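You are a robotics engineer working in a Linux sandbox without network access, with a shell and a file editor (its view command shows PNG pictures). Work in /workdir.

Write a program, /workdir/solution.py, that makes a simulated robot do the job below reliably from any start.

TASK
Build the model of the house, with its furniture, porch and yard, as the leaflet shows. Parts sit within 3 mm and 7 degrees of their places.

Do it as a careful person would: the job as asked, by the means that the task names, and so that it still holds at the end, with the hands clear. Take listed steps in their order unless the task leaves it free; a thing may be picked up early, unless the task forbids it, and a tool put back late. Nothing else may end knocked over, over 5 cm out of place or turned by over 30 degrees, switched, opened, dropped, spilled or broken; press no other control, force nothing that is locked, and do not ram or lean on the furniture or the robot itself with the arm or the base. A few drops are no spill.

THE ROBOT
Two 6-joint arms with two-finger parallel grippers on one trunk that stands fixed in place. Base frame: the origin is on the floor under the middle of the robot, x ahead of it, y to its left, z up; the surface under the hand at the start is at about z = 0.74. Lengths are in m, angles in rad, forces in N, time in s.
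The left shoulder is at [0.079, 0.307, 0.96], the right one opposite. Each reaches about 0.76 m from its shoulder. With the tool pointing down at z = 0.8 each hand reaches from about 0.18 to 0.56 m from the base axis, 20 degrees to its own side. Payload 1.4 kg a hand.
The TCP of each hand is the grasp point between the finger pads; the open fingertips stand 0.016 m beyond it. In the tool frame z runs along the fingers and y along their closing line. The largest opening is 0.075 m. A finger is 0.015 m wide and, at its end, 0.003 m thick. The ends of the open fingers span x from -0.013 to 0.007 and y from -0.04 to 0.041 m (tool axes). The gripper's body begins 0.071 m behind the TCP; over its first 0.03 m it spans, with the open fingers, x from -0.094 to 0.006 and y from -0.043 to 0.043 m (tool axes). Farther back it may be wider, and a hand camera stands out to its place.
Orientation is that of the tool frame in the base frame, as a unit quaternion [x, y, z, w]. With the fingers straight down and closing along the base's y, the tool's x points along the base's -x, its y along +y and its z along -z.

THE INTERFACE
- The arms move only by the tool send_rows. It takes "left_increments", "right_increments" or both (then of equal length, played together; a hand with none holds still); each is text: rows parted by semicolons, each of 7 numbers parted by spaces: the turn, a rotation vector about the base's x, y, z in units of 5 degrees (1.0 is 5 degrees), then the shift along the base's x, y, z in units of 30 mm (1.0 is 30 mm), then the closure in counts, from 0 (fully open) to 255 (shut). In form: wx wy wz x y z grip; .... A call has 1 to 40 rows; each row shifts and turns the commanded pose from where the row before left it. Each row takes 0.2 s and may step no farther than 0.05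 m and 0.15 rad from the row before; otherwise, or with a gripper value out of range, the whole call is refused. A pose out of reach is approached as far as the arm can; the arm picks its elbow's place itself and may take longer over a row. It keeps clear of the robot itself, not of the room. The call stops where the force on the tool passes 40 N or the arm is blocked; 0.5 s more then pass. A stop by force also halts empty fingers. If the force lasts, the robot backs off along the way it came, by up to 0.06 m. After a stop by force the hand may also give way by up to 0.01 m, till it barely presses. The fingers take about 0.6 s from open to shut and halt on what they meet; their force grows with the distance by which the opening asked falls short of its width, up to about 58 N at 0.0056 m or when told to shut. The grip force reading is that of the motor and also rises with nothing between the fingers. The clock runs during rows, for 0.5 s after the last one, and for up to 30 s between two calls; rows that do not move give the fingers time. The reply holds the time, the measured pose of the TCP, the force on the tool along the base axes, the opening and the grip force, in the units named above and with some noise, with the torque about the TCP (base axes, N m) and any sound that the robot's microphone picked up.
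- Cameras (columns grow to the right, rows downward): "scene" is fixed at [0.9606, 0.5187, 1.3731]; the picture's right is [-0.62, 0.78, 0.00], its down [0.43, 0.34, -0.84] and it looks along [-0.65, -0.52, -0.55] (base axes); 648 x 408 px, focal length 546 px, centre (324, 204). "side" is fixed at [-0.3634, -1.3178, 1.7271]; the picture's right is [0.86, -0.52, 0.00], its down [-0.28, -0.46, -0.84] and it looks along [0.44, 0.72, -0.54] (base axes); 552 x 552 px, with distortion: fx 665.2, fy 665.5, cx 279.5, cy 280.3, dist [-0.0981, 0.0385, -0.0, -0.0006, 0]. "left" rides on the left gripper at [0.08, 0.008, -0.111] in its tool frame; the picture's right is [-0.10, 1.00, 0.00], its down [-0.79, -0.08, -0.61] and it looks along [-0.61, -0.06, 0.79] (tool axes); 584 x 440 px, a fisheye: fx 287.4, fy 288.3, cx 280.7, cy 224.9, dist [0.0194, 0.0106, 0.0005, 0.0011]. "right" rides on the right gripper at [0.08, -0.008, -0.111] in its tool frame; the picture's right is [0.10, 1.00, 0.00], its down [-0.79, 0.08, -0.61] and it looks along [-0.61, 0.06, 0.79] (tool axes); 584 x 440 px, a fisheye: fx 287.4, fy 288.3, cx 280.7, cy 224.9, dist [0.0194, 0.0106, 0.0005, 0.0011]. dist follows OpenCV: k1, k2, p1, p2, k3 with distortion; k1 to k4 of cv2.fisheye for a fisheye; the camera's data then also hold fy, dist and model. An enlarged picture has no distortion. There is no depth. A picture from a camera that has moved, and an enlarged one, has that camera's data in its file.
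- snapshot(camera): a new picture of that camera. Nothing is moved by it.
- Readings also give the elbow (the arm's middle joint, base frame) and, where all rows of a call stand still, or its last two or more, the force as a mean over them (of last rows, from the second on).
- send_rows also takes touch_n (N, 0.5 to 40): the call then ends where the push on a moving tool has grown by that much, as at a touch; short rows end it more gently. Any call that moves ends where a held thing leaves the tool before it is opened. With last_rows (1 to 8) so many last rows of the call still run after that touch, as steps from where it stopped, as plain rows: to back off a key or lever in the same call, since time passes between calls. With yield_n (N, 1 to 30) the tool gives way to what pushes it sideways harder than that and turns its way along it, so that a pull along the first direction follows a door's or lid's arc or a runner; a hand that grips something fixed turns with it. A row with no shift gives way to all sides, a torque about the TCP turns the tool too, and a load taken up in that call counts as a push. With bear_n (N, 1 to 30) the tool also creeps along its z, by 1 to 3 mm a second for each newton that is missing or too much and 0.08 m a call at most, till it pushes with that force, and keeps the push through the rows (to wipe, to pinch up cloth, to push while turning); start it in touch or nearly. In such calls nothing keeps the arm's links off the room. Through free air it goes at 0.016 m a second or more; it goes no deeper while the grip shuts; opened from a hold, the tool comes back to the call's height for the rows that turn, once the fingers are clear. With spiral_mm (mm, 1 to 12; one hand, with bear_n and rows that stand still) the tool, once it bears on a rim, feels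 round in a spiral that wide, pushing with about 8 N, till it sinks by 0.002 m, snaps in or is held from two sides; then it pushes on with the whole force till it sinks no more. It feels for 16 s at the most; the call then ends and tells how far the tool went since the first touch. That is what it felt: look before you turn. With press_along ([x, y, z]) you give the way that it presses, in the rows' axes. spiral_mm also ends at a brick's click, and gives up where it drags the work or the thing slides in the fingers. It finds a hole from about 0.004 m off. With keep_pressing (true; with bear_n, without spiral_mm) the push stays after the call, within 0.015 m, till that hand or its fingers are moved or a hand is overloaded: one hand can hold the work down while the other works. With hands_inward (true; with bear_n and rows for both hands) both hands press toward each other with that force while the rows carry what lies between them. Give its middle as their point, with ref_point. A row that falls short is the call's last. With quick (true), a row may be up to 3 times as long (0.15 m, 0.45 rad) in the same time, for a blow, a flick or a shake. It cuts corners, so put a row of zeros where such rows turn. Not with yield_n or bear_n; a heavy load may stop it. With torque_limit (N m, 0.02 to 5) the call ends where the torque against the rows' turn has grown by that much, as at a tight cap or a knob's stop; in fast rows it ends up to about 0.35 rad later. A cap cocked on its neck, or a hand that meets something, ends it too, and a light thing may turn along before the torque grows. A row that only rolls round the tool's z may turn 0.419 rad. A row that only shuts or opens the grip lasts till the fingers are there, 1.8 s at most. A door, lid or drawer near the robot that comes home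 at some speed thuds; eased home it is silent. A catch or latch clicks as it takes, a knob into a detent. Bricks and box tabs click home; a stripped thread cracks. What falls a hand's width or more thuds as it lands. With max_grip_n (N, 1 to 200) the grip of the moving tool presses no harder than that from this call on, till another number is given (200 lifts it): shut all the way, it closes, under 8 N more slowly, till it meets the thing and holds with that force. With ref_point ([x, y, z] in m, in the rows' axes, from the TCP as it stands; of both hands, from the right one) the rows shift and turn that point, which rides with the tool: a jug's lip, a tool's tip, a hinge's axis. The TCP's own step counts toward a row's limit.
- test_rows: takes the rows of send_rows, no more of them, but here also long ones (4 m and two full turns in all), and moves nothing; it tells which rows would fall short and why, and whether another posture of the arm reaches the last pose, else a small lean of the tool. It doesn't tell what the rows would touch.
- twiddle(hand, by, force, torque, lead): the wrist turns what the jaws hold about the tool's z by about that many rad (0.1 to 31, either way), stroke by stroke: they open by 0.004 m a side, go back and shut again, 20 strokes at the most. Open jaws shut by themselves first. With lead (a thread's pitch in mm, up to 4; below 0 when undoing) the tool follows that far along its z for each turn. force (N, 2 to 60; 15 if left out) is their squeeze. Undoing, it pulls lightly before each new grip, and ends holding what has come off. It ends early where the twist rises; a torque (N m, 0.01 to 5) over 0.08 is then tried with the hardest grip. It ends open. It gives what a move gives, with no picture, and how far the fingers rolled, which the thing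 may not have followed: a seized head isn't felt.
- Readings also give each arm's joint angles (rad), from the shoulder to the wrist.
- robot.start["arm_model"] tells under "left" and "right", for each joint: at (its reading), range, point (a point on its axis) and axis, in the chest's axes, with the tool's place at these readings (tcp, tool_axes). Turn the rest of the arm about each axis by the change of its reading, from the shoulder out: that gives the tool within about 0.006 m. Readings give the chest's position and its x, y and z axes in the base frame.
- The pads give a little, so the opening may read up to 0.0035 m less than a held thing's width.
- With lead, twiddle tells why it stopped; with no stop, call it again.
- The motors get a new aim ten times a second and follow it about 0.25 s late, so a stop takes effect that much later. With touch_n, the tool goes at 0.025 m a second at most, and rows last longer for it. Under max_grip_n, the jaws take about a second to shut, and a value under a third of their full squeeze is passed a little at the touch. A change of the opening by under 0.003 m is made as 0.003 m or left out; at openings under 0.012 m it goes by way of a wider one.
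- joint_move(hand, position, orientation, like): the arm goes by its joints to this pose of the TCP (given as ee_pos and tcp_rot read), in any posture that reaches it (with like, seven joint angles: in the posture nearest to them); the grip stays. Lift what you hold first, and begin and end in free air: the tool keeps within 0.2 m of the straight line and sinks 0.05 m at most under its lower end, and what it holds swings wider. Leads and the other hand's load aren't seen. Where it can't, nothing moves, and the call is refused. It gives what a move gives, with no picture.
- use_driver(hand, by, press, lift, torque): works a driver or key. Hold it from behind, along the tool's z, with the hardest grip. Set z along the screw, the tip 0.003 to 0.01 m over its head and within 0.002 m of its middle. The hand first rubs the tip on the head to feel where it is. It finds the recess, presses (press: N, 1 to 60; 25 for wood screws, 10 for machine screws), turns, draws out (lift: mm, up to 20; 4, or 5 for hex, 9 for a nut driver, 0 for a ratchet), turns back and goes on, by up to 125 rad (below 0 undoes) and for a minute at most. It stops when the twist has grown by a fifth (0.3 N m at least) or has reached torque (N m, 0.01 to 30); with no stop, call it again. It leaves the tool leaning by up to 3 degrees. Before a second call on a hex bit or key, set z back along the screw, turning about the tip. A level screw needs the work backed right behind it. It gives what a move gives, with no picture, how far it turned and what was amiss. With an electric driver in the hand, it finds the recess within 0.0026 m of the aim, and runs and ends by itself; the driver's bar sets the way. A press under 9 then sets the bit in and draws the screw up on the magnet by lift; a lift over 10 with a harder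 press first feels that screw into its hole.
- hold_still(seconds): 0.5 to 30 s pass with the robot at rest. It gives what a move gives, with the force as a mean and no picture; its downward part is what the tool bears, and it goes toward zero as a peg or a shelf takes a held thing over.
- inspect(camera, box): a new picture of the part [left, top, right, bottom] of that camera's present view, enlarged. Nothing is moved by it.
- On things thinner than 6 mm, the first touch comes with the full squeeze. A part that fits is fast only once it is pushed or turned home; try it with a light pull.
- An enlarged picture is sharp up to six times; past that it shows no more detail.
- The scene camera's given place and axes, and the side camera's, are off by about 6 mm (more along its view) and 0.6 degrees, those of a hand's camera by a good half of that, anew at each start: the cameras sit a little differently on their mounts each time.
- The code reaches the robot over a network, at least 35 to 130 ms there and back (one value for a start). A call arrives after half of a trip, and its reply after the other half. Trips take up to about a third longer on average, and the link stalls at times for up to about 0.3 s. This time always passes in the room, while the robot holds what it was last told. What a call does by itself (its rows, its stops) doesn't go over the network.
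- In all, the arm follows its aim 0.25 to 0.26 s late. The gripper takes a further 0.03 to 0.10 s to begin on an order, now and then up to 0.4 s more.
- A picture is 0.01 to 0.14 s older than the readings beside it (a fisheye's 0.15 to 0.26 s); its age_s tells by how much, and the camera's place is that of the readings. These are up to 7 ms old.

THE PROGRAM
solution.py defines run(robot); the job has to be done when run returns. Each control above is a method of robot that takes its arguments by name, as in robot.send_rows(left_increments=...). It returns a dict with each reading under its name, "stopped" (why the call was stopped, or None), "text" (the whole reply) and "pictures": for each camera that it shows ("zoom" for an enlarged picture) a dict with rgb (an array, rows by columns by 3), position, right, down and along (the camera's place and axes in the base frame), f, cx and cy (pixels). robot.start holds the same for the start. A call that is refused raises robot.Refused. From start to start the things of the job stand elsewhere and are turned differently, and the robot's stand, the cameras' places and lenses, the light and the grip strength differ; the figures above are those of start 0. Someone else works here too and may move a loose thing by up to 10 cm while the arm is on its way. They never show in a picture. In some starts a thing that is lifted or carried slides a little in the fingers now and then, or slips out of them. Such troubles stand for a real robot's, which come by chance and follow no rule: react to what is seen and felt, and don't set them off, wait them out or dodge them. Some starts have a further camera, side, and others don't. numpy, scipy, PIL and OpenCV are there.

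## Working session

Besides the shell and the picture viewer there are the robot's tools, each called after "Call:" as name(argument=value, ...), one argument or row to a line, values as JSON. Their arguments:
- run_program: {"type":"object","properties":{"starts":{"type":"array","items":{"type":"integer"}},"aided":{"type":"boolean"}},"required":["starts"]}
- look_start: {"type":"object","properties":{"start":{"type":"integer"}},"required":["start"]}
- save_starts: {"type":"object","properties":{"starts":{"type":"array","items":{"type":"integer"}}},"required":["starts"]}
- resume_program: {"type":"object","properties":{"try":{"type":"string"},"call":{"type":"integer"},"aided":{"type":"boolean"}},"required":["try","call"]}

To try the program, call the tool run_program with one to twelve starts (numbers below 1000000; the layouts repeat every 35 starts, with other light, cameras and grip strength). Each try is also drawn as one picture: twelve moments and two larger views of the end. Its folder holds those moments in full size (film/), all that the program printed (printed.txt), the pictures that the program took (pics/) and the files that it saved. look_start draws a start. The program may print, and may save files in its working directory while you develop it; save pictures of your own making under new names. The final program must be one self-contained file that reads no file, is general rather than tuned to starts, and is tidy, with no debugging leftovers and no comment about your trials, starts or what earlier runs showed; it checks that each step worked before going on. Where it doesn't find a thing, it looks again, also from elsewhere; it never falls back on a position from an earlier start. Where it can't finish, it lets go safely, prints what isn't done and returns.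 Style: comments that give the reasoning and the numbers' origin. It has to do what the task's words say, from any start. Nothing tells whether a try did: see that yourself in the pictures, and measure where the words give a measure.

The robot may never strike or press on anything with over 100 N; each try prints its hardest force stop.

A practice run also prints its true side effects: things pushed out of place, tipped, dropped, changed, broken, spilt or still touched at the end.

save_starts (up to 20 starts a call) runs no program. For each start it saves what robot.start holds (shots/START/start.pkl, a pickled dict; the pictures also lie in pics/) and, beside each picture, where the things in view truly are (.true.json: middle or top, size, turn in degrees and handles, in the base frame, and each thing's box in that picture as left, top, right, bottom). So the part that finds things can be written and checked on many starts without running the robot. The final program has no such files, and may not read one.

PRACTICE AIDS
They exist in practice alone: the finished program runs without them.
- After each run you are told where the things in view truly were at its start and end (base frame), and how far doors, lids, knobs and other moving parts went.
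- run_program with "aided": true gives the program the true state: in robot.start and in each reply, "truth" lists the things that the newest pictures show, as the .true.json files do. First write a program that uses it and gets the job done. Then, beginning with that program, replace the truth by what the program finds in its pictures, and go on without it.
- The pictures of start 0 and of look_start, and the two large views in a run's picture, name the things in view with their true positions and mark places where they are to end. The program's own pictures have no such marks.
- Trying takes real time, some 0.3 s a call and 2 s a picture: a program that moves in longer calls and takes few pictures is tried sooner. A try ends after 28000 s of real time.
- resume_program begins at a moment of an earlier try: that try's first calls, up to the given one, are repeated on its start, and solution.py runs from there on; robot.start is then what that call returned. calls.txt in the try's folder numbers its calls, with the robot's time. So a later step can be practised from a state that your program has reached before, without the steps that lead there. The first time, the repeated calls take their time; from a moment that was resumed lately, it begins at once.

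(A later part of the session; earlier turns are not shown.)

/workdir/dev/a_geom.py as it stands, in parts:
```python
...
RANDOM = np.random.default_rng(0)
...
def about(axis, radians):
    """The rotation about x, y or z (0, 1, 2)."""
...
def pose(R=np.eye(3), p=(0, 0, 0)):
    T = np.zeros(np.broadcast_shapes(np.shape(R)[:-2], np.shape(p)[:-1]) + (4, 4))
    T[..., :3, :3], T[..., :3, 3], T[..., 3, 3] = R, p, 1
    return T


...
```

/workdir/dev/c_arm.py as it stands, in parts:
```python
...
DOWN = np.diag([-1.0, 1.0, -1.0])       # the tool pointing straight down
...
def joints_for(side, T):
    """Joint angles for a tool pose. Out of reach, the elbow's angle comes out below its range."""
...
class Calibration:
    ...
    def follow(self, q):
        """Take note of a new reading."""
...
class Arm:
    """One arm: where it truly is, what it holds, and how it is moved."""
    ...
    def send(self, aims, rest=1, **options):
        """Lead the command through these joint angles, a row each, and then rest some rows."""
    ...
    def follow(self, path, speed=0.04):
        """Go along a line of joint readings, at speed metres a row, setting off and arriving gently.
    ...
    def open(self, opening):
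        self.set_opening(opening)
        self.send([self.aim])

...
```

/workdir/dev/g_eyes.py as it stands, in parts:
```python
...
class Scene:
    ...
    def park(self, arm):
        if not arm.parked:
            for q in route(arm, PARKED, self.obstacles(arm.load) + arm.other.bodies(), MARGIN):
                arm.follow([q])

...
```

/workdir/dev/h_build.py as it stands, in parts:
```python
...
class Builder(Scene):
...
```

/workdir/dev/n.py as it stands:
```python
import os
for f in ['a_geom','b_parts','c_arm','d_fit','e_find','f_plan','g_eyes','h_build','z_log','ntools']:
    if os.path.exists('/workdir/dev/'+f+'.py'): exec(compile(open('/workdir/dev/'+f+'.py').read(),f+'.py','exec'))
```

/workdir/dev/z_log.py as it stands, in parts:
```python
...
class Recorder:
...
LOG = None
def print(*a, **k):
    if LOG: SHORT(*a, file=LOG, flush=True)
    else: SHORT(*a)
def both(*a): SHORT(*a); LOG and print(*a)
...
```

```bash
cd /workdir/runs/015_start0; cut -c1-200 log.txt | grep -v "base search" | head -190
```

```text
   travel left 1 2.2s [-0.2  0.1  0.   1.6 -0.4 -0.3]
  m1 c3 p[4] ok 0.0s lawn_base 0.81/374 | cam[ 0.2  0.4 -3.8  2.5 -3.4  3.9] lawn_base[-0. -0.  0. -0. -0. -0.]
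   travel left 1 3.0s [ 0.2 -0.2  0.  -0.8  1.2  1.1]
  m2 c5 p[5] ok 0.0s lawn_base 0.81/368 | cam[ 0.3  1.7  0.1  2.6 -0.1 -4.5] lawn_base[-0. -0. -0. -0.  0.  0.]
   travel left 1 2.6s [-0.1  0.   0.1  0.2 -0.  -0.3]
  m3 c7 p[6] ok 0.0s lawn_base 0.81/410 | cam[ 0.5  0.8  0.   4.7 -2.7  0.2] lawn_base[-0. -0.  0. -0.  0.  0.]
   travel left 1 2.2s [ 0.6 -0.  -0.  -0.4  1.7  0.5]
  m4 c9 p[7] ok 0.0s lawn_base 0.81/425 | cam[ 0.2 -0.1  0.1 -1.3 -1.6 -0.2] lawn_base[-0.  0. -0.  0.  0.  0.]
   travel left 1 3.1s [-0.2 -0.6 -0.3  1.4 -2.3  1.3]
  m5 c11 p[8] ok 0.0s lawn_base 0.78/418 | cam[-0.1 -0.1 -0.2 -0.9 -1.   0. ] lawn_base[ 0.  0.  0.  0.  0. -0.]
   travel left 1 2.6s [-0.1 -0.2  0.1  1.1 -0.5  1. ]
  fingers left [0.71 0.7 ] [ 0.3 -0.2  0.3 -0.5 -2.2 -4.1]
   travel right 1 2.1s [-0.2  0.2  0.2 -0.5 -0.1 -1.6]
  m6 c20 p[11] ok 0.0s lawn_base 0.79/395 | cam[  1.6  -7.    1.4 -15.8 -14.5  -0.7] lawn_base[-0.  0.  0.  0.  0.  0.]
   travel right 1 2.6s [ 0.4 -0.4 -0.2  1.2  0.9  0.5]
  m7 c22 p[12] ok 0.0s lawn_base 0.81/401 | cam[-0.3  0.5  0.2 -4.8  7.1  0.1] lawn_base[ 0.  0. -0.  0. -0. -0.]
   travel right 2 4.2s [-0.4  0.7 -0.  -2.8 -0.7 -0.3]
  m8 c25 p[13] ok 0.0s lawn_base 0.81/420 | cam[-0.3  0.   0.4  2.2  1.5 -0.8] lawn_base[ 0.  0. -0. -0.  0.  0.]
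   travel right 1 2.1s [ 0.1  0.1  0.3 -0.5  0.1 -1.8]
  m9 c27 p[14] ok 0.0s lawn_base 0.79/390 | cam[-0.2 -0.1  0.1 -3.4  2.5 -3.1] lawn_base[ 0.  0. -0.  0. -0.  0.]
   travel right 2 2.8s [ 0.4 -0.4  0.  -0.8  1.5  0.4]
  m10 c30 p[15] ok 0.0s lawn_base 0.81/365 | cam[ 0.1 -0.1 -0.  -0.3  0.9 -1.4] lawn_base[ 0.  0.  0. -0. -0.  0.]
   travel right 1 3.0s [-0.2  0.4 -0.   0.3 -1.5 -0.8]
  fingers right [0.41 0.58] [ 0.  -0.6 -0.2  3.9 -1.  -7. ]
  tray (325.1 -64.1 749.3 yaw 0.4 lean 0.0)
   travel right 2 5.7s [-0.3 -0.9  0.1  2.9 -1.3  2.7]
  m11 c38 p[18] ok 0.1s lawn_base 0.81/324 | cam[ 0.2 -0.1  0.1  1.2  1.9 -1.9]
   travel right 2 3.9s [-0.2 -0.1  0.1 -1.5  0.9  0.2]
  m12 c41 p[19] ok 0.0s lawn_base 0.32/6 | cam[-0.1  0.3 -0.1  1.9  0.2 -0.1]
   travel right 2 2.9s [ 0.2 -0.1  0.1 -0.7 -0.1  0.2]
  m13 c44 p[20] ok 0.1s lawn_base 0.79/181 | cam[-0.2  0.   0.  -0.2 -0.  -0.1]
   travel right 2 4.3s [-0.3 -0.   0.2 -0.8 -0.3 -1.1]
  m14 c47 p[21] ok 0.0s | cam[ 0.1  0.1  0.  -1.   0.1 -0.9]
   travel right 2 4.0s [ 0.1  0.4  0.3 -2.3 -0.6 -1.4]
  m15 c50 p[22] ok 0.0s lawn_base 0.55/18 | cam[-0.2 -0.2 -0.   0.3  1.3  0.4]
   travel left 1 1.6s [-0.  -0.   0.2  0.5  1.  -0.3]
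  m16 c52 p[23] ok 0.1s lawn_base 0.79/354 | cam[-0.4 -0.2  0.   1.4 -0.4 -3.4]
   travel left 2 3.0s [ 0.1 -0.2  0.1 -1.9  0.   1.3]
  m17 c55 p[24] ok 0.1s lawn_base 0.81/350 | cam[-0.1 -0.   0.2 -0.1  0.4 -0.2]
   travel left 1 3.2s [-0.3  0.1 -0.1  1.7 -0.1 -1.9]
  m18 c57 p[25] ok 0.0s | cam[-0.  -0.  -0.1 -0.  -0.9 -0.2]
   travel left 1 3.6s [-0.2  0.2  0.1 -1.1 -1.  -0.5]
  m19 c59 p[26] ok 0.1s lawn_base 0.73/98 | cam[-0.   0.1 -0.   0.1 -0.6  0.4]
   travel left 1 1.9s [ 0.3 -0.5 -0.1  1.2  1.2  0.3]
  m20 c61 p[27] ok 0.0s | cam[ 0.  -0.1 -0.  -0.9 -0.   0.9]
 find_missing 1 roof upper_flo porch_roo table bed sofa chimney_p
  find roof 1 700 0.49 (417.2 -318.8 755.4 yaw 90.7 lean 0.4) 2.8s
  find upper floor 1 700 0.64 (231.4 -314.9 756.8 yaw -89.7 lean 0.2) 3.3s
  find porch roof 1 700 0.57 (425.0 299.3 748.6 yaw 10.8 lean 0.1) 2.1s
  find table 1 700 0.51 (207.8 319.8 756.7 yaw 90.1 lean 2.4) 2.1s
  find bed 1 700 0.55 (287.9 350.7 756.8 yaw 99.9 lean 0.5) 2.4s
  find sofa 1 700 0.50 (305.8 418.3 747.2 yaw 177.1 lean 0.6) 2.3s
  find chimney pot 1 700 0.44 (316.4 -358.1 756.7 yaw 21.1 lean 0.1) 1.8s
  find chimney pot 2 700 0.29 (316.3 -358.5 775.8 yaw 153.4 lean 177.5) 2.0s
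  find chimney pot 1 2300 0.14 (224.1 310.7 757.2 yaw -17.0 lean 11.2) 1.1s
  find chimney pot 2 2300 0.15 (338.0 122.3 759.4 yaw 66.7 lean 72.8) 1.9s
 confirm chimney_p (316.4 -358.1 756.7 yaw 21.1 lean 0.1)
   travel right 1 12.8s [ 0.1  0.  -0.1  1.7  0.2  3.3]
  m21 c63 p[28] ok 0.2s | cam[ 0.  -0.1 -0.1 -0.9  0.4  0.6]
   travel left 1 3.4s [ 0.3  0.2  0.5 -0.5  2.1  2.1]
  m22 c65 p[29] ok 0.3s | cam[ 0.  -0.1  0.1  0.4  0.2  0.4]
  near 0.57 (316.0 -358.2 756.8 yaw -35.4 lean 1.2) [  0.1  -1.2 -56.5  -0.4  -0.1   0.1] 0.2s
 still missing
STEP c65 t171
 TAKE c65 left sofa (305.8 418.3 747.2 yaw 177.1 lean 0.6) width 49.6 lean 1 [ 0.  1. 10.]
   travel left 3 6.0s [-0.4  0.2 -0.  -1.4 -1.2 -1. ]
  m23 c69 p[30] ok 0.4s sofa 0.71/109 | cam[ 0.1 -0.1  0.1 -1.3 -1.1  1.5] sofa[-1.4  1.7 -0.7 -1.  -1.4 -1.1]
   glide c70 7 [ 0.3  0.  -0.   1.  -0.3  0.3] lead [ 1.57  8.89 -9.35  9.75 -6.06 -1.27] F [ 0. -0.  0.]
   glide c71 35 [-0.1  0.3 -0.   0.3  0.2  0.4] lead [  2.06   5.91   6.97 -13.13  -6.1   -0.96] F [ 1. -1.  0.]
   shut 49.8 33.6 [-0.1 -0.2 -0.  -0.4 -0.6 -1.1]
   glide c73 19 [-0.1 -0.2 -0.   1.   0.   1.2] lead [ 5.18 -2.1  -4.73  4.82 -1.41  7.39] F [ 0.  1. -1.]
STEP c73 t186
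 PUT c73 left sofa seat (381.8 -20.0 771.0 yaw -93.5 lean 0.0) lean 0
   travel left 4 16.4s [-0.  -0.1  0.  -1.  -0.5  0. ]
   travel right 3 12.2s [-0.  -0.1  0.1  0.9 -0.7 -0.2]
  m24 c82 p[31, 32] ok 1.2s lawn_base 0.83/960 sofa 0.71/716 | cam[ 0.2  0.1  0.1  0.5 -0.1 -1.2] cam[ 0.4 -0.1  0.2 -1.8 -0.4  1.2] sofa[-2.5  0.9 -0.8  0.6  0.7 -3.1]
     rel [-0.9  2.8  0.7 -0.5 -1.4 24.9]
TROUBLE c82 the sofa sits askew in the fingers
the sofa sits askew in the fingers
STEP c83 t220
 PUT c83 left sofa SPOT (389.1 51.9 778.5 yaw 168.4 lean 0.0) lean 3
   travel left 2 7.0s [-0.3 -0.4 -0.   0.6 -0.3  1.2]
   travel right 2 6.1s [-0.2  0.7 -0.2 -0.5 -0.4 -2.2]
  m25 c89 p[33, 34] ok 1.1s lawn_base 0.84/533 sofa 0.76/637 | cam[ 0.3 -0.1  0.1  0.3  0.   0.1] cam[ 0.3  0.   0.2  0.8 -0.3 -0.9] sofa[ 0.4 -1.5  0.2 -0.4 -0.3  0.3]
     rel [ 1.5  0.1 -0.  -1.  -0.4 16.8]
   glide c90 14 [-0.5 -0.3  0.   2.6 -3.5  1.5] lead [  5.51  17.37 -14.2    1.01   8.51   4.87] F [-1.  1.  0.]
   settle 5 [-0.2 -0.  -0.1 -0.5 -0.8 -0.2]
  m26 c97 p[35, 36] ok 0.3s lawn_base 0.85/488 sofa 0.75/645 | cam[0.1 0.  0.1 0.3 0.  0. ] cam[ 0.   0.  -0.   0.1 -0.2  0.3] sofa[-0.1  0.2  0.   0.3 -0.  -0.4]
     rel [-0.1  0.1 -0.   0.1  0.7  2.7]
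   glide c98 5 [ 0.1 -0.1 -0.  -0.2 -0.2  2.8] lead [ -1.97  18.35 -10.35  -3.78  -4.56  -7.5 ] F [-0. -0.  1.]
  m27 c100 p[37, 38] ok 0.2s lawn_base 0.85/469 sofa 0.75/643 | cam[ 0.2  0.1 -0.  -0.3 -0.2 -0.1] cam[-0.   0.  -0.   0.   0.   0.3] sofa[ 0.2  0.2 -0.   0.1 -0.1 -0.2]
     rel [-0.5 -0.2  0.   0.8  0.2  0.8]
   glide c102 45 [ 0.1 -0.5 -0.4  2.4 -0.8 -0.7] lead [  0.03   1.9  -14.95  11.48   0.4    0.76] F [-0.  0. -1.]
  m28 c104 p[39, 40] ok 0.7s lawn_base 0.85/593 sofa 0.77/642 | cam[ 0.2 -0.1  0.  -0.4 -0.3 -0.2] cam[ 0.   0.   0.   0.3 -0.1  0.1] sofa[-2.8  0.4 -0.5  0.2 -0.2 -0.1]
     rel [ 2.3  0.  -0.5  0.5  0.2  0.6]
  result [ 2.3  0.  -0.5  0.5  0.2  0.6] misfit 0.8 2.3
STEP c104 t263
 TAKE c104 left sofa (388.9 51.9 779.0 yaw 167.8 lean 2.3) width 49.6 lean 2 [ 0.  1. 10.]
   travel left 1 0.9s [ 0.1  0.5  0.1 -1.2 -0.2 -1.1]
  m29 c106 p[41] ok 0.4s lawn_base 0.80/171 sofa 0.73/109 | cam[-0.   0.1 -0.2  0.4  0.  -0.6] sofa[-1.3  0.7 -0.2 -0.4 -0.6 -0.3]
   glide c107 4 [-0.4 -0.1  0.5 -0.6  0.   0.9] lead [ -0.08   3.44 -10.36  -0.56  -3.13  -8.54] F [ 0. -1.  0.]
   glide c108 36 [-0.1 -0.3 -0.2  1.5  0.5 -0.3] lead [  2.79  15.62 -14.89   7.78   4.55  -3.31] F [-1.  1.  1.]
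   glide c109 2 [ 0.1  0.2 -0.2 -0.5  0.  -0. ] lead [  2.47  13.3  -19.9   13.11  -4.16   6.77] F [-0.  2.  0.]
   shut 49.5 34.6 [ 0.   0.2  0.3 -0.3 -0.8  1.4]
   glide c111 19 [-0.  -0.  -0.2  0.6 -0.3 -2.9] lead [ -1.22  -5.29 -13.07  11.81  -2.58  -3.8 ] F [ 1. -0. -2.]
STEP c112 t273
 PUT c112 left sofa seat (381.6 -19.4 771.0 yaw -93.3 lean 0.0) lean 0
   travel left 2 6.4s [ 0.4  0.4  0.2 -1.   0.8 -1.3]
   travel right 1 3.8s [ 0.1  0.3  0.3 -2.7 -0.7 -0.5]
  m30 c117 p[42, 43] ok 1.1s lawn_base 0.83/975 sofa 0.72/719 | cam[ 0.1  0.   0.1 -0.4  0.3 -0.6] cam[ 0.1  0.1  0.  -0.2  0.7  0.6] sofa[-1.3  2.1 -0.1  0.8  0.5  0.6]
     rel [-2.5  1.7  0.4 -2.3 -1.9 21.4]
   glide c118 12 [ 0.  -0.3 -0.1  1.2  0.6  0.7] lead [ 3.35 -1.2  -8.39 -0.21 -0.3  -3.88] F [ 6. -6. -2.]
   settle 5 [-0.1  0.3 -0.2 -1.  -1.7 -0.3]
  m31 c125 p[44, 45] ok 0.2s lawn_base 0.84/831 sofa 0.72/951 | cam[ 0.1  0.   0.2  1.   0.8 -0.2] cam[-0.  -0.   0.  -0.2 -0.2  0.2] sofa[ 0.2  1.   0.4  0.2 -0.1  0. ]
     rel [-1.4 -0.3 -0.4  0.5 -0.2  9.5]
   glide c126 11 [-0.3  0.  -0.   0.6  0.4  5. ] lead [  2.5    4.4   -2.72 -10.96   8.77   3.6 ] F [-0.  1. -0.]
  m32 c128 p[46, 47] ok 0.3s lawn_base 0.84/832 sofa 0.68/764 | cam[-0.1  0.1  0.   0.1  0.1  0.3] cam[-0.   0.  -0.1 -0.2 -0.2  0.2] sofa[ 0.4  0.4  0.6 -0.3 -0.1 -0.5]
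     rel [-0.5 -0.8 -0.7 -0.2  0.7  3.7]
   glide c129 20 [ 0.1 -0.2 -0.1  1.1 -0.5 -3.4] lead [  2.34  -3.45 -10.43   8.73   5.68   5.44] F [ 0.  1. -0.]
TROUBLE c129 the sofa did not go in
the sofa did not go in
STEP c130 t310
 PUT c130 left sofa seat (381.8 -19.3 771.0 yaw -93.3 lean 0.0) lean 4
   travel left 1 1.4s [ 0.2  0.5  0.4 -1.1  1.7  0.1]
   travel right 1 1.2s [ 0.  -0.5  0.   1.6  0.3  1.4]
  m33 c134 p[48, 49] ok 1.2s lawn_base 0.83/974 sofa 0.71/720 | cam[ 0.1  0.   0.  -0.3 -0.3 -0.5] cam[-0.   0.1  0.1 -0.3  0.4 -0.1] sofa[-0.5 -1.3 -0.5  0.1  0.1  0.7]
     rel [ 0.7  0.9  0.8 -0.8 -2.4 22.4]
   glide c135 13 [-0.  -0.8 -0.3  1.6 -2.6  2.3] lead [ -3.91   9.68  -4.59  -8.13 -10.33  -8.21] F [-1.  1. -0.]
   settle 5 [-0.2 -0.3 -0.1  1.  -0.5  0.6]
  m34 c142 p[50, 51] ok 0.3s lawn_base 0.84/828 sofa 0.71/948 | cam[ 0.  -0.   0.1  0.5  0.4  0.2] cam[ 0.  -0.   0.1 -0.   0.1  0. ] sofa[ 0.2  1.1  0.   0.2 -0.  -0.1]
     rel [-0.7 -0.4 -0.1 -0.   1.4 11. ]
   settle 5 [ 0.  -0.1  0.1 -0.6  0.3 -0.4]
  m35 c149 p[52, 53] ok 0.3s lawn_base 0.84/814 sofa 0.71/947 | cam[-0.   0.   0.   0.3  0.   0.1] cam[ 0.   0.   0.  -0.1 -0.   0. ] sofa[ 0.2 -0.1  0.1  0.  -0.  -0.1]
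     rel [ 0.1 -0.1  0.1 -0.4 -0.5  9.7]
   glide c150 12 [-0.1 -0.2 -0.2  0.3  0.3  2.5] lead [-0.01 15.25 -9.28 -4.07 -0.93 -5.94] F [-1.  1.  2.]
  m36 c152 p[54, 55] ok 0.2s lawn_base 0.84/753 sofa 0.70/759 | cam[ 0.   0.1 -0.1 -0.3 -0.1 -0.1] cam[-0.   0.   0.   0.   0.   0.1] sofa[ 0.2  0.2  0.2  0.1 -0.1 -0. ]
     rel [-0.1 -0.2 -0.5  0.  -0.3  0.3]
   glide c154 45 [-0.2 -0.2  0.1  0.4 -0.5  0.2] lead [  0.65  -0.27 -16.89  11.71   0.78   0.92] F [-1. -0.  0.]
  m37 c156 p[56, 57] ok 0.8s lawn_base 0.83/809 sofa 0.77/866 | cam[ 0.1  0.1 -0.   0.1  0.4 -0.3] cam[0.  0.  0.  0.1 0.  0.1] sofa[ 0.5 -0.   0.5 -0.1  0.3 -0.1]
     rel [ 0.3 -0.2  0.1 -0.1  0.   0.3]
  result [ 0.3 -0.2  0.1 -0.1  0.   0.3] misfit 0.3 0.4
STEP c156 t350
 TAKE c156 left table (207.8 319.8 756.7 yaw 90.1 lean 2.4) width 25.6 lean 12 [ 0. -0. 18.]
   travel left 4 8.7s [ 0.2  0.6  0.2 -0.6  1.1 -1.1]
  m38 c161 p[58] ok 0.4s lawn_base 0.77/184 table 0.69/47 | cam[-0.  -0.1  0.  -0.6  0.5 -0. ] table[ 1.1 -5.9 -0.   2.  -0.1 -3.4]
TROUBLE c161 the table needs another grasp
the table needs another grasp
STEP c161 t361
TROUBLE c161 no grasp brings the table to its place
no grasp brings the table to its place
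STEP c161 t365
TROUBLE c161 no grasp brings the table to its place
no grasp brings the table to its place
STEP c161 t367
TROUBLE c161 no grasp brings the table to its place
no grasp brings the table to its place
STEP c161 t372
TROUBLE c161 no grasp brings the table to its place
no grasp brings the table to its place
STEP c161 t376
TROUBLE c161 no grasp brings the table to its place
no grasp brings the table to its place
STEP c161 t380
TROUBLE c161 no grasp brings the table to its place
no grasp brings the table to its place
STEP c161 t383
TROUBLE c161 no grasp brings the table to its place
no grasp brings the table to its place
STEP c161 t387
TROUBLE c161 no grasp brings the table to its place
no grasp brings the table to its place
STEP c161 t390
TROUBLE c161 no grasp brings the table to its place
no grasp brings the table to its place
seated 1 worst [0.3 0.4] confirms 1
time 406 calls 162
```

```bash
cd /workdir/dev; cat > x1.py <<'E'
exec(open('n.py').read())
moves,sends=pickle.load(open(sys.argv[1]+'/rec/moves.pkl','rb'))
np.set_printoptions(precision=1,suppress=True,linewidth=200,formatter={'float':lambda v:'%5.1f'%v})
prev={}
for name,aims,q,trend,load,c in sends:
    if name in prev and int(sys.argv[2])<=c<=int(sys.argv[3]):
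        a0,q0=prev[name]
        print(c,name[0],len(aims),'daim',(aims[-1]-a0)*1e3,'dq',(q-q0)*1e3,'lead',(aims[-1]-q)*1e3,'tr',''.join('+' if t>.5 else '-' if t<-.5 else '0' for t in trend))
    prev[name]=aims[-1],q
E
python3 x1.py ../runs/015_start0 89 154 | grep " l "
```

```text
90 l 6 daim [ 11.7  37.6  -8.0 -23.0  22.1  13.1] dq [ 13.1  41.2 -12.1 -22.8  20.0  14.6] lead [  5.5  17.4 -14.2   1.0   8.5   4.9] tr ++--++
91 l 6 daim [ -0.8  -2.7  21.6  -0.4  -6.6  -1.2] dq [  0.2  -0.2  18.5   3.5   7.9  -3.5] lead [  4.5  14.8 -11.1  -2.9  -6.0   7.1] tr +++--+
92 l 6 daim [ -1.0  -2.5  -4.9  -3.9  -4.5   2.3] dq [  0.7  -0.8  -6.8  -8.1  -3.0   7.2] lead [  2.8  13.1  -9.2   1.3  -7.5   2.2] tr +++--+
93 l 6 daim [ -1.7  -1.7   1.9   4.2  -1.5  -5.0] dq [ -0.2  -2.7   8.0   2.1  -3.8  -0.3] lead [  1.4  14.1 -15.3   3.3  -5.2  -2.5] tr +++--+
94 l 6 daim [ -1.4   1.0  -6.1   2.1   2.2  -4.6] dq [ -2.0   3.4 -11.5   5.9   1.5  -8.9] lead [  2.0  11.6 -10.0  -0.5  -4.5   1.8] tr +++--+
95 l 6 daim [  0.6  -2.5   5.4  -3.9   0.7   4.2] dq [  0.4  -5.8   9.1  -8.8  -1.9   4.1] lead [  2.2  14.9 -13.7   4.4  -1.9   1.8] tr +++--+
98 l 7 daim [ -6.4   8.8   4.4 -11.9  -2.1  -9.5] dq [ -2.3   5.4   1.1  -3.7   0.6  -0.2] lead [ -2.0  18.4 -10.4  -3.8  -4.6  -7.5] tr -++---
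101 l 1 daim [  0.0   0.0   0.0   0.0   0.0   0.0] dq [ -2.8  -0.2   0.1  -0.0  -3.7  -1.8] lead [  0.8  18.5 -10.5  -3.8  -0.9  -5.8] tr -++---
102 l 11 daim [ -2.1 -76.7 -86.2 155.3  10.1  -2.1] dq [ -1.3 -60.1 -81.7 140.1   8.8  -8.6] lead [  0.0   1.9 -15.0  11.5   0.4   0.8] tr ---++-
105 l 5 daim [-15.8 -69.7 119.8 -110.2 -43.5  -7.3] dq [-14.9 -63.6 106.5 -91.2 -36.7  -5.6] lead [ -0.8  -4.1  -1.6  -7.5  -6.3  -1.0] tr --+---
107 l 5 daim [-11.3  -4.0  20.5 -29.4 -19.7 -12.6] dq [-12.0 -11.5  29.2 -36.3 -22.9  -5.1] lead [ -0.1   3.4 -10.4  -0.6  -3.1  -8.5] tr --+---
108 l 9 daim [ 11.1  79.8  40.0 -102.6  13.3  -1.6] dq [  8.2  67.6  44.6 -111.0   5.6  -6.8] lead [  2.8  15.6 -14.9   7.8   4.5  -3.3] tr +++-+-
109 l 4 daim [  2.1   1.6 -12.4  20.3 -12.1  12.9] dq [  2.4   4.0  -7.4  15.0  -3.4   2.8] lead [  2.5  13.3 -19.9  13.1  -4.2   6.8] tr ++-+-+
110 l 1 daim [  0.0   0.0   0.0   0.0   0.0   0.0] dq [  0.9   1.6  -9.1  10.1  -1.8   6.9] lead [  1.6  11.7 -10.8   3.0  -2.3  -0.1] tr ++-+-+
111 l 11 daim [ -4.6 -45.0 -27.9  61.3  -0.0  -8.6] dq [ -1.8 -28.0 -25.7  52.5   0.2  -4.9] lead [ -1.2  -5.3 -13.1  11.8  -2.6  -3.8] tr ---+--
112 l 1 daim [  0.0   0.0   0.0   0.0   0.0   0.0] dq [ -0.1  -0.1  -0.1  -0.0   0.1  -0.0] lead [ -1.1  -5.2 -12.9  11.8  -2.6  -3.8] tr ---+--
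113 l 4 daim [  4.9 -45.6 -50.0  97.1  11.5  -0.4] dq [  1.1 -51.9 -44.2  92.6   3.4   0.2] lead [  2.7   1.2 -18.8  16.3   5.4  -4.4] tr +--++-
114 l 21 daim [ 11.3 303.6 -369.8  96.2  62.9 1749.0] dq [ 11.6 298.5 -376.1 105.5  64.2 1744.1] lead [  2.4   6.3 -12.5   7.0   4.0   0.5] tr ++-+++
118 l 11 daim [  3.2 -46.5 112.8 -135.8   2.6 -10.5] dq [  2.2 -39.1 108.7 -128.5   7.0  -6.1] lead [  3.3  -1.2  -8.4  -0.2  -0.3  -3.9] tr +-+-+-
119 l 6 daim [  1.0  15.9  -3.3   4.0  -4.0  11.2] dq [  5.2   5.0  -4.9   6.1  -3.4   7.1] lead [ -0.9   9.6  -6.8  -2.3  -0.9   0.2] tr +++-++
120 l 6 daim [ -4.3  -1.2   1.5  -2.1  -0.6  -3.9] dq [ -4.5  -0.9   4.9  -5.7  -3.3  -5.4] lead [ -0.8   9.4 -10.2   1.2   1.8   1.6] tr +++-++
121 l 6 daim [  0.2  -0.3  -3.4   3.5   2.7   1.4] dq [ -0.6  -2.3  -4.5   5.6  -0.4  -0.1] lead [  0.0  11.4  -9.1  -0.9   4.9   3.1] tr +++-++
122 l 6 daim [  0.8   2.0   1.1  -2.1   3.1   1.5] dq [  0.4   1.7   4.0  -5.9   8.8   5.2] lead [  0.4  11.7 -11.9   3.0  -0.7  -0.7] tr +++-++
123 l 6 daim [  0.4   0.3  -2.9   3.8  -5.6  -3.7] dq [ -0.0   6.7 -10.4   9.9 -10.5  -4.8] lead [  0.8   5.3  -4.4  -3.2   4.2   0.4] tr +++-++
126 l 18 daim [  5.8 -14.6  49.7 -63.2  18.5  11.9] dq [  4.1 -13.8  48.0 -55.4  13.9   8.7] lead [  2.5   4.4  -2.7 -11.0   8.8   3.6] tr +-+-++
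129 l 7 daim [  6.5 -30.1 -36.5  72.5  17.3  17.7] dq [  6.6 -22.2 -28.8  52.8  20.4  15.8] lead [  2.3  -3.4 -10.4   8.7   5.7   5.4] tr +--+++
130 l 1 daim [  0.0   0.0   0.0   0.0   0.0   0.0] dq [  0.0   0.0   0.0   0.0   0.0   0.0] lead [  2.3  -3.4 -10.4   8.7   5.7   5.4] tr +--+++
131 l 3 daim [ -4.8  -7.8   8.6   8.8 -13.4   2.0] dq [ -3.5  -6.9  -0.1  17.8  -6.2   7.1] lead [  1.0  -4.3  -1.8  -0.3  -1.5   0.4] tr --++-+
135 l 6 daim [ -8.4  43.2 -11.9 -38.4 -20.7 -29.6] dq [ -3.4  29.2  -9.0 -30.5 -11.8 -21.0] lead [ -3.9   9.7  -4.6  -8.1 -10.3  -8.2] tr -+----
136 l 6 daim [ -1.6   3.4  13.2   3.2   1.2   7.5] dq [ -6.5   6.5   7.2   2.5 -10.6   0.1] lead [  1.0   6.5   1.4  -7.4   1.4  -0.8] tr +++-++
137 l 6 daim [  0.9  -3.1  -2.0   0.7   1.8  -0.6] dq [  0.6  -1.7  -0.2  -4.2  -0.1  -5.4] lead [  1.3   5.1  -0.4  -2.6   3.3   4.0] tr +++-++
138 l 6 daim [  0.3  -1.4  -1.8   4.9   1.9   4.8] dq [ -0.2  -4.5   3.2   5.8  -1.8   8.3] lead [  1.8   8.2  -5.4  -3.5   7.0   0.4] tr +++-++
139 l 6 daim [  0.5   3.1  -5.0  -0.9   3.7  -3.5] dq [  1.5   4.3 -10.3   5.1   5.2  -3.0] lead [  0.9   7.1  -0.1  -9.6   5.5  -0.1] tr +++-++
140 l 6 daim [ -1.0  -1.2   5.3  -6.1  -1.5  -0.6] dq [ -0.4  -5.9   9.3 -13.4   0.3  -2.2] lead [  0.3  11.8  -4.0  -2.3   3.7   1.5] tr +++-++
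143 l 6 daim [  6.6 -10.3  21.2 -16.8  12.7   7.4] dq [  5.6  -2.7  17.1 -10.9  10.6   7.5] lead [  1.3   4.2   0.1  -8.2   5.8   1.4] tr +++-++
144 l 6 daim [  1.0  -7.6   4.2  -5.8   2.1  -0.1] dq [ -1.2  -4.8   6.9  -5.9   4.7   1.8] lead [  3.4   1.5  -2.6  -8.1   3.3  -0.5] tr +++-++
145 l 6 daim [  2.1  -2.7  -2.7   0.0  -2.6  -1.9] dq [  2.2 -10.1   0.5  -6.4  -3.3  -7.0] lead [  3.3   8.8  -5.8  -1.7   3.9   4.6] tr +++-++
146 l 6 daim [ -0.1   7.3  -3.2   6.4   0.7   5.1] dq [  2.0   9.2  -7.6  10.2   3.2   8.2] lead [  1.3   6.9  -1.4  -5.5   1.4   1.4] tr +++-++
147 l 6 daim [ -2.0  -1.9   4.4  -3.8  -2.5  -3.1] dq [ -0.7  -4.9  11.5  -8.1  -1.4  -0.2] lead [ -0.1   9.9  -8.5  -1.2   0.3  -1.4] tr +++-++
150 l 11 daim [  0.7  23.8   5.1 -26.4   0.5  -9.6] dq [  0.7  18.5   5.9 -23.5   1.6  -5.1] lead [ -0.0  15.2  -9.3  -4.1  -0.9  -5.9] tr +++-+-
153 l 1 daim [  0.0   0.0   0.0   0.0   0.0   0.0] dq [ -0.2   7.1  -4.5   0.4   0.1  -0.1] lead [  0.2   8.2  -4.7  -4.5  -1.0  -5.9] tr +++-+-
154 l 11 daim [  0.9 -82.5 -64.6 139.7   0.0   8.9] dq [  0.5 -74.0 -52.5 123.5  -1.8   2.2] lead [  0.6  -0.3 -16.9  11.7   0.8   0.9] tr +--+++
```

```bash
cd /workdir/dev; cat > z_exp.py <<'E'
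def run(robot):
    global LOG
    robot = Recorder(robot); LOG = open('log.txt', 'w'); b = Builder(robot); arm = b.arms[0]
    np.set_printoptions(formatter={'float': lambda v: '%5.1f' % v})
    b.park(arm.other)
    q0 = joints_for(1, pose(about(2, -1.0) @ DOWN, (0.37, 0.02, 0.9))); arm.follow([q0]); a0 = arm.aim.copy(); DB = Arm.DEAD_BAND
    def note(t): print(t, 'aim', (arm.aim - a0) * 1e3, 'q', (arm.q - q0) * 1e3, 'lead', (arm.aim - arm.q) * 1e3); return (arm.aim - arm.q) * 1e3
    h = np.array([1, 1, 1, -1, 1, 1])
    for s in [1] * 10 + [-1] * 14 + [1] * 6:
        arm.send([arm.aim + s * h * 0.002], rest=0); note('step')
    for name, prof, rest in (('fast', (3, 3, 2, 1, .4, 0), 1), ('fastrest', (3, 3, 2, 1, .4, 0), 5), ('slow', np.r_[4, 4, np.linspace(4, 0, 16)], 1), ('ease', np.r_[4, 4, 4 * .7 ** np.arange(12), 0], 1),
                             ('degauss', (2, 2, -1.7, -1.7, 1.4, 1.4, -1.1, -1.1, .8, .8, -.5, -.5, 0), 1), ('jump', (5, 5, 5, 0), 2)):
        L = []
        for k in range(7):
            arm.send(a0 + RANDOM.normal(size=6) * 0.003 - np.outer(prof, h * DB), rest=rest); L.append(note(name))
        both(name, np.mean(L, 0), np.std(L, 0))
E
./mk z_exp.py
```

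```text
(no output)
```

Call:
run_program(
  starts=[0],
)

```text
start 0: the program ran to its end; ended at 159 s after 74 calls; force stops 0; side effects: none; picture: runs/016_start0/film.png
truly, at the start (base frame, m): model lawn base middle [0.345, -0.031, 0.76], turned -94.0 degrees; brick doorway wall middle [0.245, 0.2, 0.788], turned -90.0 degrees; long brick wall middle [0.335, 0.2, 0.788], turned -90.0 degrees; short brick wall middle [0.44, 0.135, 0.788], turned 0.0 degrees; short brick wall middle [0.44, 0.225, 0.788], turned 0.0 degrees; long blue wall middle [0.2, 0.2, 0.788], turned -90.0 degrees; long blue wall middle [0.29, 0.2, 0.788], turned -90.0 degrees; short blue wall middle [0.44, 0.18, 0.788], turned 0.0 degrees; short blue wall middle [0.44, 0.27, 0.788], turned 0.0 degrees; tiny dining table middle [0.215, 0.335, 0.764], turned -90.0 degrees; tiny sofa middle [0.314, 0.432, 0.755], turned 177.0 degrees; tiny bed middle [0.295, 0.365, 0.764], turned 99.0 degrees; porch column middle [0.47, -0.44, 0.785], turned -90.0 degrees; porch column middle [0.26, -0.44, 0.785], turned -90.0 degrees; porch roof middle [0.432, 0.313, 0.761], turned -170.0 degrees; model tree middle [0.315, -0.44, 0.786], turned -90.0 degrees
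truly, at the end (base frame, m): model lawn base middle [0.345, -0.031, 0.76], turned -94.0 degrees; brick doorway wall middle [0.245, 0.2, 0.788], turned -90.0 degrees; long brick wall middle [0.335, 0.2, 0.788], turned -90.0 degrees; short brick wall middle [0.44, 0.135, 0.788], turned 0.0 degrees; short brick wall middle [0.44, 0.225, 0.788], turned 0.0 degrees; long blue wall middle [0.2, 0.2, 0.788], turned -90.0 degrees; long blue wall middle [0.29, 0.2, 0.788], turned -90.0 degrees; short blue wall middle [0.44, 0.18, 0.788], turned 0.0 degrees; short blue wall middle [0.44, 0.27, 0.788], turned 0.0 degrees; tiny dining table middle [0.215, 0.335, 0.764], turned -90.0 degrees; tiny sofa middle [0.314, 0.432, 0.755], turned 177.0 degrees; tiny bed middle [0.295, 0.365, 0.764], turned 99.0 degrees; porch column middle [0.47, -0.44, 0.785], turned -90.0 degrees; porch column middle [0.26, -0.44, 0.785], turned -90.0 degrees; porch roof middle [0.432, 0.313, 0.761], turned -170.0 degrees; model tree middle [0.315, -0.44, 0.786], turned -90.0 degrees
fast [  1.5   3.9   1.1  -5.0   2.8   3.3] [  0.6   3.1   3.7   1.8   2.2   1.4]
fastrest [  3.1  -0.4   6.3  -6.4   3.4   4.4] [  1.2   2.7   3.7   2.2   1.7   1.6]
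slow [ -0.6  -6.5  25.2 -15.2  -0.9   0.5] [  1.8   4.0   6.2   3.7   2.8   3.2]
ease [ -0.8 -13.3  41.3 -25.7  -1.4   2.2] [  1.0   2.4   3.8   2.6   1.8   1.8]
degauss [ -2.0 -22.7  42.2 -22.0  -8.1  -1.4] [  1.0   2.3   3.6   2.5   1.1   1.9]
jump [  0.1 -12.6  42.6 -26.4  -3.2   0.7] [  0.8   3.0   7.2   4.8   1.6   1.6]
```

```bash
cd /workdir/runs/016_start0; grep step log.txt; grep -E "^(slow|degauss) aim" log.txt
```

```text
step aim [  2.0   2.0   2.0  -2.0   2.0   2.0] q [  1.1  -6.1   9.9  -2.4  -3.8   3.1] lead [  3.1  14.3 -12.1   6.2   0.3   3.0]
step aim [  4.0   4.0   4.0  -4.0   4.0   4.0] q [  2.4  -0.8  10.1  -4.0  -3.6   3.3] lead [  3.8  11.0 -10.4   5.9   2.1   4.7]
step aim [  6.0   6.0   6.0  -6.0   6.0   6.0] q [  5.1   2.7   9.4  -2.8  -3.6   5.8] lead [  3.1   9.4  -7.6   2.7   4.2   4.3]
step aim [  8.0   8.0   8.0  -8.0   8.0   8.0] q [ 11.3  11.7   1.1   3.0   3.4  10.2] lead [ -1.1   2.5   2.7  -5.1  -0.9   1.8]
step aim [ 10.0  10.0  10.0 -10.0  10.0  10.0] q [ 11.2  10.6   4.5  -2.0   2.4  10.2] lead [  0.9   5.5   1.3  -2.2   2.2   3.8]
step aim [ 12.0  12.0  12.0 -12.0  12.0  12.0] q [ 10.9  11.4   9.4  -5.6   2.4  10.1] lead [  3.3   6.7  -1.6  -0.6   4.1   6.0]
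step aim [ 14.0  14.0  14.0 -14.0  14.0  14.0] q [ 12.9  12.2  15.2  -7.0   2.3  13.4] lead [  3.3   8.0  -5.4  -1.1   6.2   4.6]
step aim [ 16.0  16.0  16.0 -16.0  16.0  16.0] q [ 13.7  19.7   7.1  -7.1   8.6  13.5] lead [  4.4   2.5   4.7  -3.0   1.9   6.5]
step aim [ 18.0  18.0  18.0 -18.0  18.0  18.0] q [ 18.8  20.5   7.2  -5.6   8.9  17.4] lead [  1.4   3.6   6.6  -6.5   3.6   4.7]
step aim [ 20.0  20.0  20.0 -20.0  20.0  20.0] q [ 19.4  21.2  20.2 -12.6   8.6  17.5] lead [  2.8   4.9  -4.4  -1.5   5.9   6.5]
step aim [ 18.0  18.0  18.0 -18.0  18.0  18.0] q [ 19.0  20.4  21.0 -11.6   8.8  17.4] lead [  1.2   3.8  -7.2  -0.5   3.7   4.6]
step aim [ 16.0  16.0  16.0 -16.0  16.0  16.0] q [ 16.2  20.4  10.5 -12.1   8.7  16.9] lead [  2.0   1.8   1.3   1.9   1.8   3.2]
step aim [ 14.0  14.0  14.0 -14.0  14.0  14.0] q [ 16.5  20.7  10.2  -9.6   7.4  20.1] lead [ -0.3  -0.5  -0.5   1.5   1.1  -2.0]
step aim [ 12.0  12.0  12.0 -12.0  12.0  12.0] q [ 15.7  20.4  10.5  -9.2   6.9  18.4] lead [ -1.5  -2.3  -2.7   3.1  -0.4  -2.4]
step aim [ 10.0  10.0  10.0 -10.0  10.0  10.0] q [ 15.2  20.3   5.1  -4.4   7.1  18.3] lead [ -3.0  -4.1   0.7   0.3  -2.6  -4.2]
step aim [  8.0   8.0   8.0  -8.0   8.0   8.0] q [ 13.6  20.7  -5.3   3.0   7.0  18.6] lead [ -3.4  -6.5   9.1  -5.2  -4.5  -6.5]
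step aim [  6.0   6.0   6.0  -6.0   6.0   6.0] q [  9.6  18.5  -2.5  -2.6   3.3  17.2] lead [ -1.4  -6.3   4.3   2.4  -2.8  -7.1]
step aim [  4.0   4.0   4.0  -4.0   4.0   4.0] q [  7.1  19.9  -4.1   2.8   2.2  15.2] lead [ -0.9  -9.7   3.8  -1.0  -3.6  -7.2]
step aim [  2.0   2.0   2.0  -2.0   2.0   2.0] q [  7.4  20.1  -8.4   8.2   2.6  15.2] lead [ -3.3 -12.0   6.2  -4.4  -6.1  -9.1]
step aim [  0.0   0.0   0.0   0.0   0.0   0.0] q [  3.5  17.3  -8.6   6.9  -4.0   3.6] lead [ -1.3 -11.2   4.3  -1.1  -1.5   0.4]
step aim [ -2.0  -2.0  -2.0   2.0  -2.0  -2.0] q [  3.4  15.1  -8.7   8.1  -3.9   4.4] lead [ -3.2 -11.0   2.5  -0.2  -3.6  -2.3]
step aim [ -4.0  -4.0  -4.0   4.0  -4.0  -4.0] q [  3.4  15.2 -12.0  11.7  -3.9   4.4] lead [ -5.2 -13.0   3.8  -1.8  -5.6  -4.3]
step aim [ -6.0  -6.0  -6.0   6.0  -6.0  -6.0] q [ -0.3  14.6 -14.4   9.3  -6.9   4.6] lead [ -3.5 -14.5   4.2   2.5  -4.6  -6.5]
step aim [ -8.0  -8.0  -8.0   8.0  -8.0  -8.0] q [ -0.5  12.0 -17.3  15.5  -8.4   3.2] lead [ -5.3 -13.9   5.1  -1.7  -5.0  -7.1]
step aim [ -6.0  -6.0  -6.0   6.0  -6.0  -6.0] q [ -0.1  12.8 -17.7  14.1  -8.9   3.3] lead [ -3.7 -12.6   7.4  -2.2  -2.6  -5.2]
step aim [ -4.0  -4.0  -4.0   4.0  -4.0  -4.0] q [ -0.1  13.0 -17.8  13.8  -8.9   3.3] lead [ -1.7 -10.9   9.6  -3.9  -0.6  -3.2]
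step aim [ -2.0  -2.0  -2.0   2.0  -2.0  -2.0] q [  1.1   9.7  -5.3  12.7  -6.7   3.5] lead [ -0.9  -5.5  -0.9  -4.9  -0.7  -1.4]
step aim [  0.0   0.0   0.0   0.0   0.0   0.0] q [  1.5  10.1  -5.8   9.9  -8.6   4.0] lead [  0.7  -4.0   1.6  -4.0   3.1   0.1]
step aim [  2.0   2.0   2.0  -2.0   2.0   2.0] q [  3.9   9.0  -4.5   9.8  -8.5   4.4] lead [  0.3  -0.8   2.3  -5.9   5.1   1.6]
step aim [  4.0   4.0   4.0  -4.0   4.0   4.0] q [  5.7   9.4  -2.0   7.1  -3.2   6.4] lead [  0.5   0.8   1.8  -5.2   1.8   1.6]
slow aim [ -3.8   1.9   1.7   3.9  -2.3   5.1] q [ -2.7  10.8 -19.9  21.5  -8.4  10.1] lead [  1.1  -2.8  17.4 -11.8   0.7  -0.9]
slow aim [ -0.9   4.7  -1.3  -2.2   0.7   3.1] q [ -0.8  14.4 -21.3  13.8  -4.9   3.1] lead [  2.1  -3.5  15.8 -10.1   0.2   4.1]
slow aim [  0.5  -1.8  -4.0  -4.2   1.5   3.0] q [  2.5   9.5 -33.9  18.1  -4.5   1.2] lead [  0.1  -5.0  25.7 -16.5   0.5   5.9]
slow aim [ -0.5  -3.2   2.6  -3.8  -2.1   1.9] q [  2.6   9.6 -30.2  18.6 -10.3   6.1] lead [ -0.9  -6.7  28.6 -16.6   2.7  -0.2]
slow aim [ -6.8   1.2  -1.7   0.3  -0.2   0.6] q [ -1.7  17.1 -34.8  20.9  -1.9   4.3] lead [ -2.8  -9.8  28.8 -14.7  -3.8   0.3]
slow aim [  2.1  -2.3   4.3   2.2   2.5   3.5] q [  4.6   7.3 -24.7  22.3  -2.1   8.2] lead [ -0.3  -3.4  24.7 -14.3  -0.9  -0.7]
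slow aim [  2.4   2.5   0.2  -4.3  -0.4  -2.3] q [  7.9  23.2 -39.1  24.2   0.2   6.5] lead [ -3.3 -14.5  35.1 -22.6  -6.1  -4.8]
degauss aim [  4.9   2.8   3.2   0.1   2.7   1.1] q [  8.4  33.1 -48.8  33.1   7.1   8.6] lead [ -1.3 -24.1  47.8 -27.1  -9.8  -3.4]
degauss aim [  1.8  -0.5  -4.4   3.1  -5.8  -0.7] q [  7.5  26.8 -49.2  28.7  -3.6   4.2] lead [ -3.4 -21.1  40.6 -19.8  -7.7  -0.9]
degauss aim [ -0.6  -3.1   1.8  -0.6  -1.3   1.6] q [  2.5  30.0 -49.4  28.8   0.4   8.2] lead [ -1.0 -27.0  47.0 -23.5  -7.2  -2.6]
degauss aim [ -1.4   4.2   1.1  -1.4  -5.8  -3.9] q [  3.7  32.3 -41.7  24.4  -1.9  -0.4] lead [ -2.9 -21.9  38.5 -20.0  -9.4   0.5]
degauss aim [  3.3  -0.2  -0.8   4.9  -3.8  -1.8] q [  8.2  27.3 -46.7  32.9  -1.8   4.4] lead [ -2.8 -21.3  41.6 -22.1  -7.5  -2.2]
degauss aim [ -1.4   1.8  -2.0  -1.8  -4.8   2.2] q [  2.7  27.4 -44.1  23.4  -1.6   4.2] lead [ -1.9 -19.5  37.9 -19.4  -8.7   2.1]
degauss aim [  2.4  -1.4   0.5  -3.9  -1.4   4.1] q [  5.4  28.6 -46.0  23.9  -0.5  11.4] lead [ -0.8 -23.9  42.3 -21.9  -6.4  -3.2]
```

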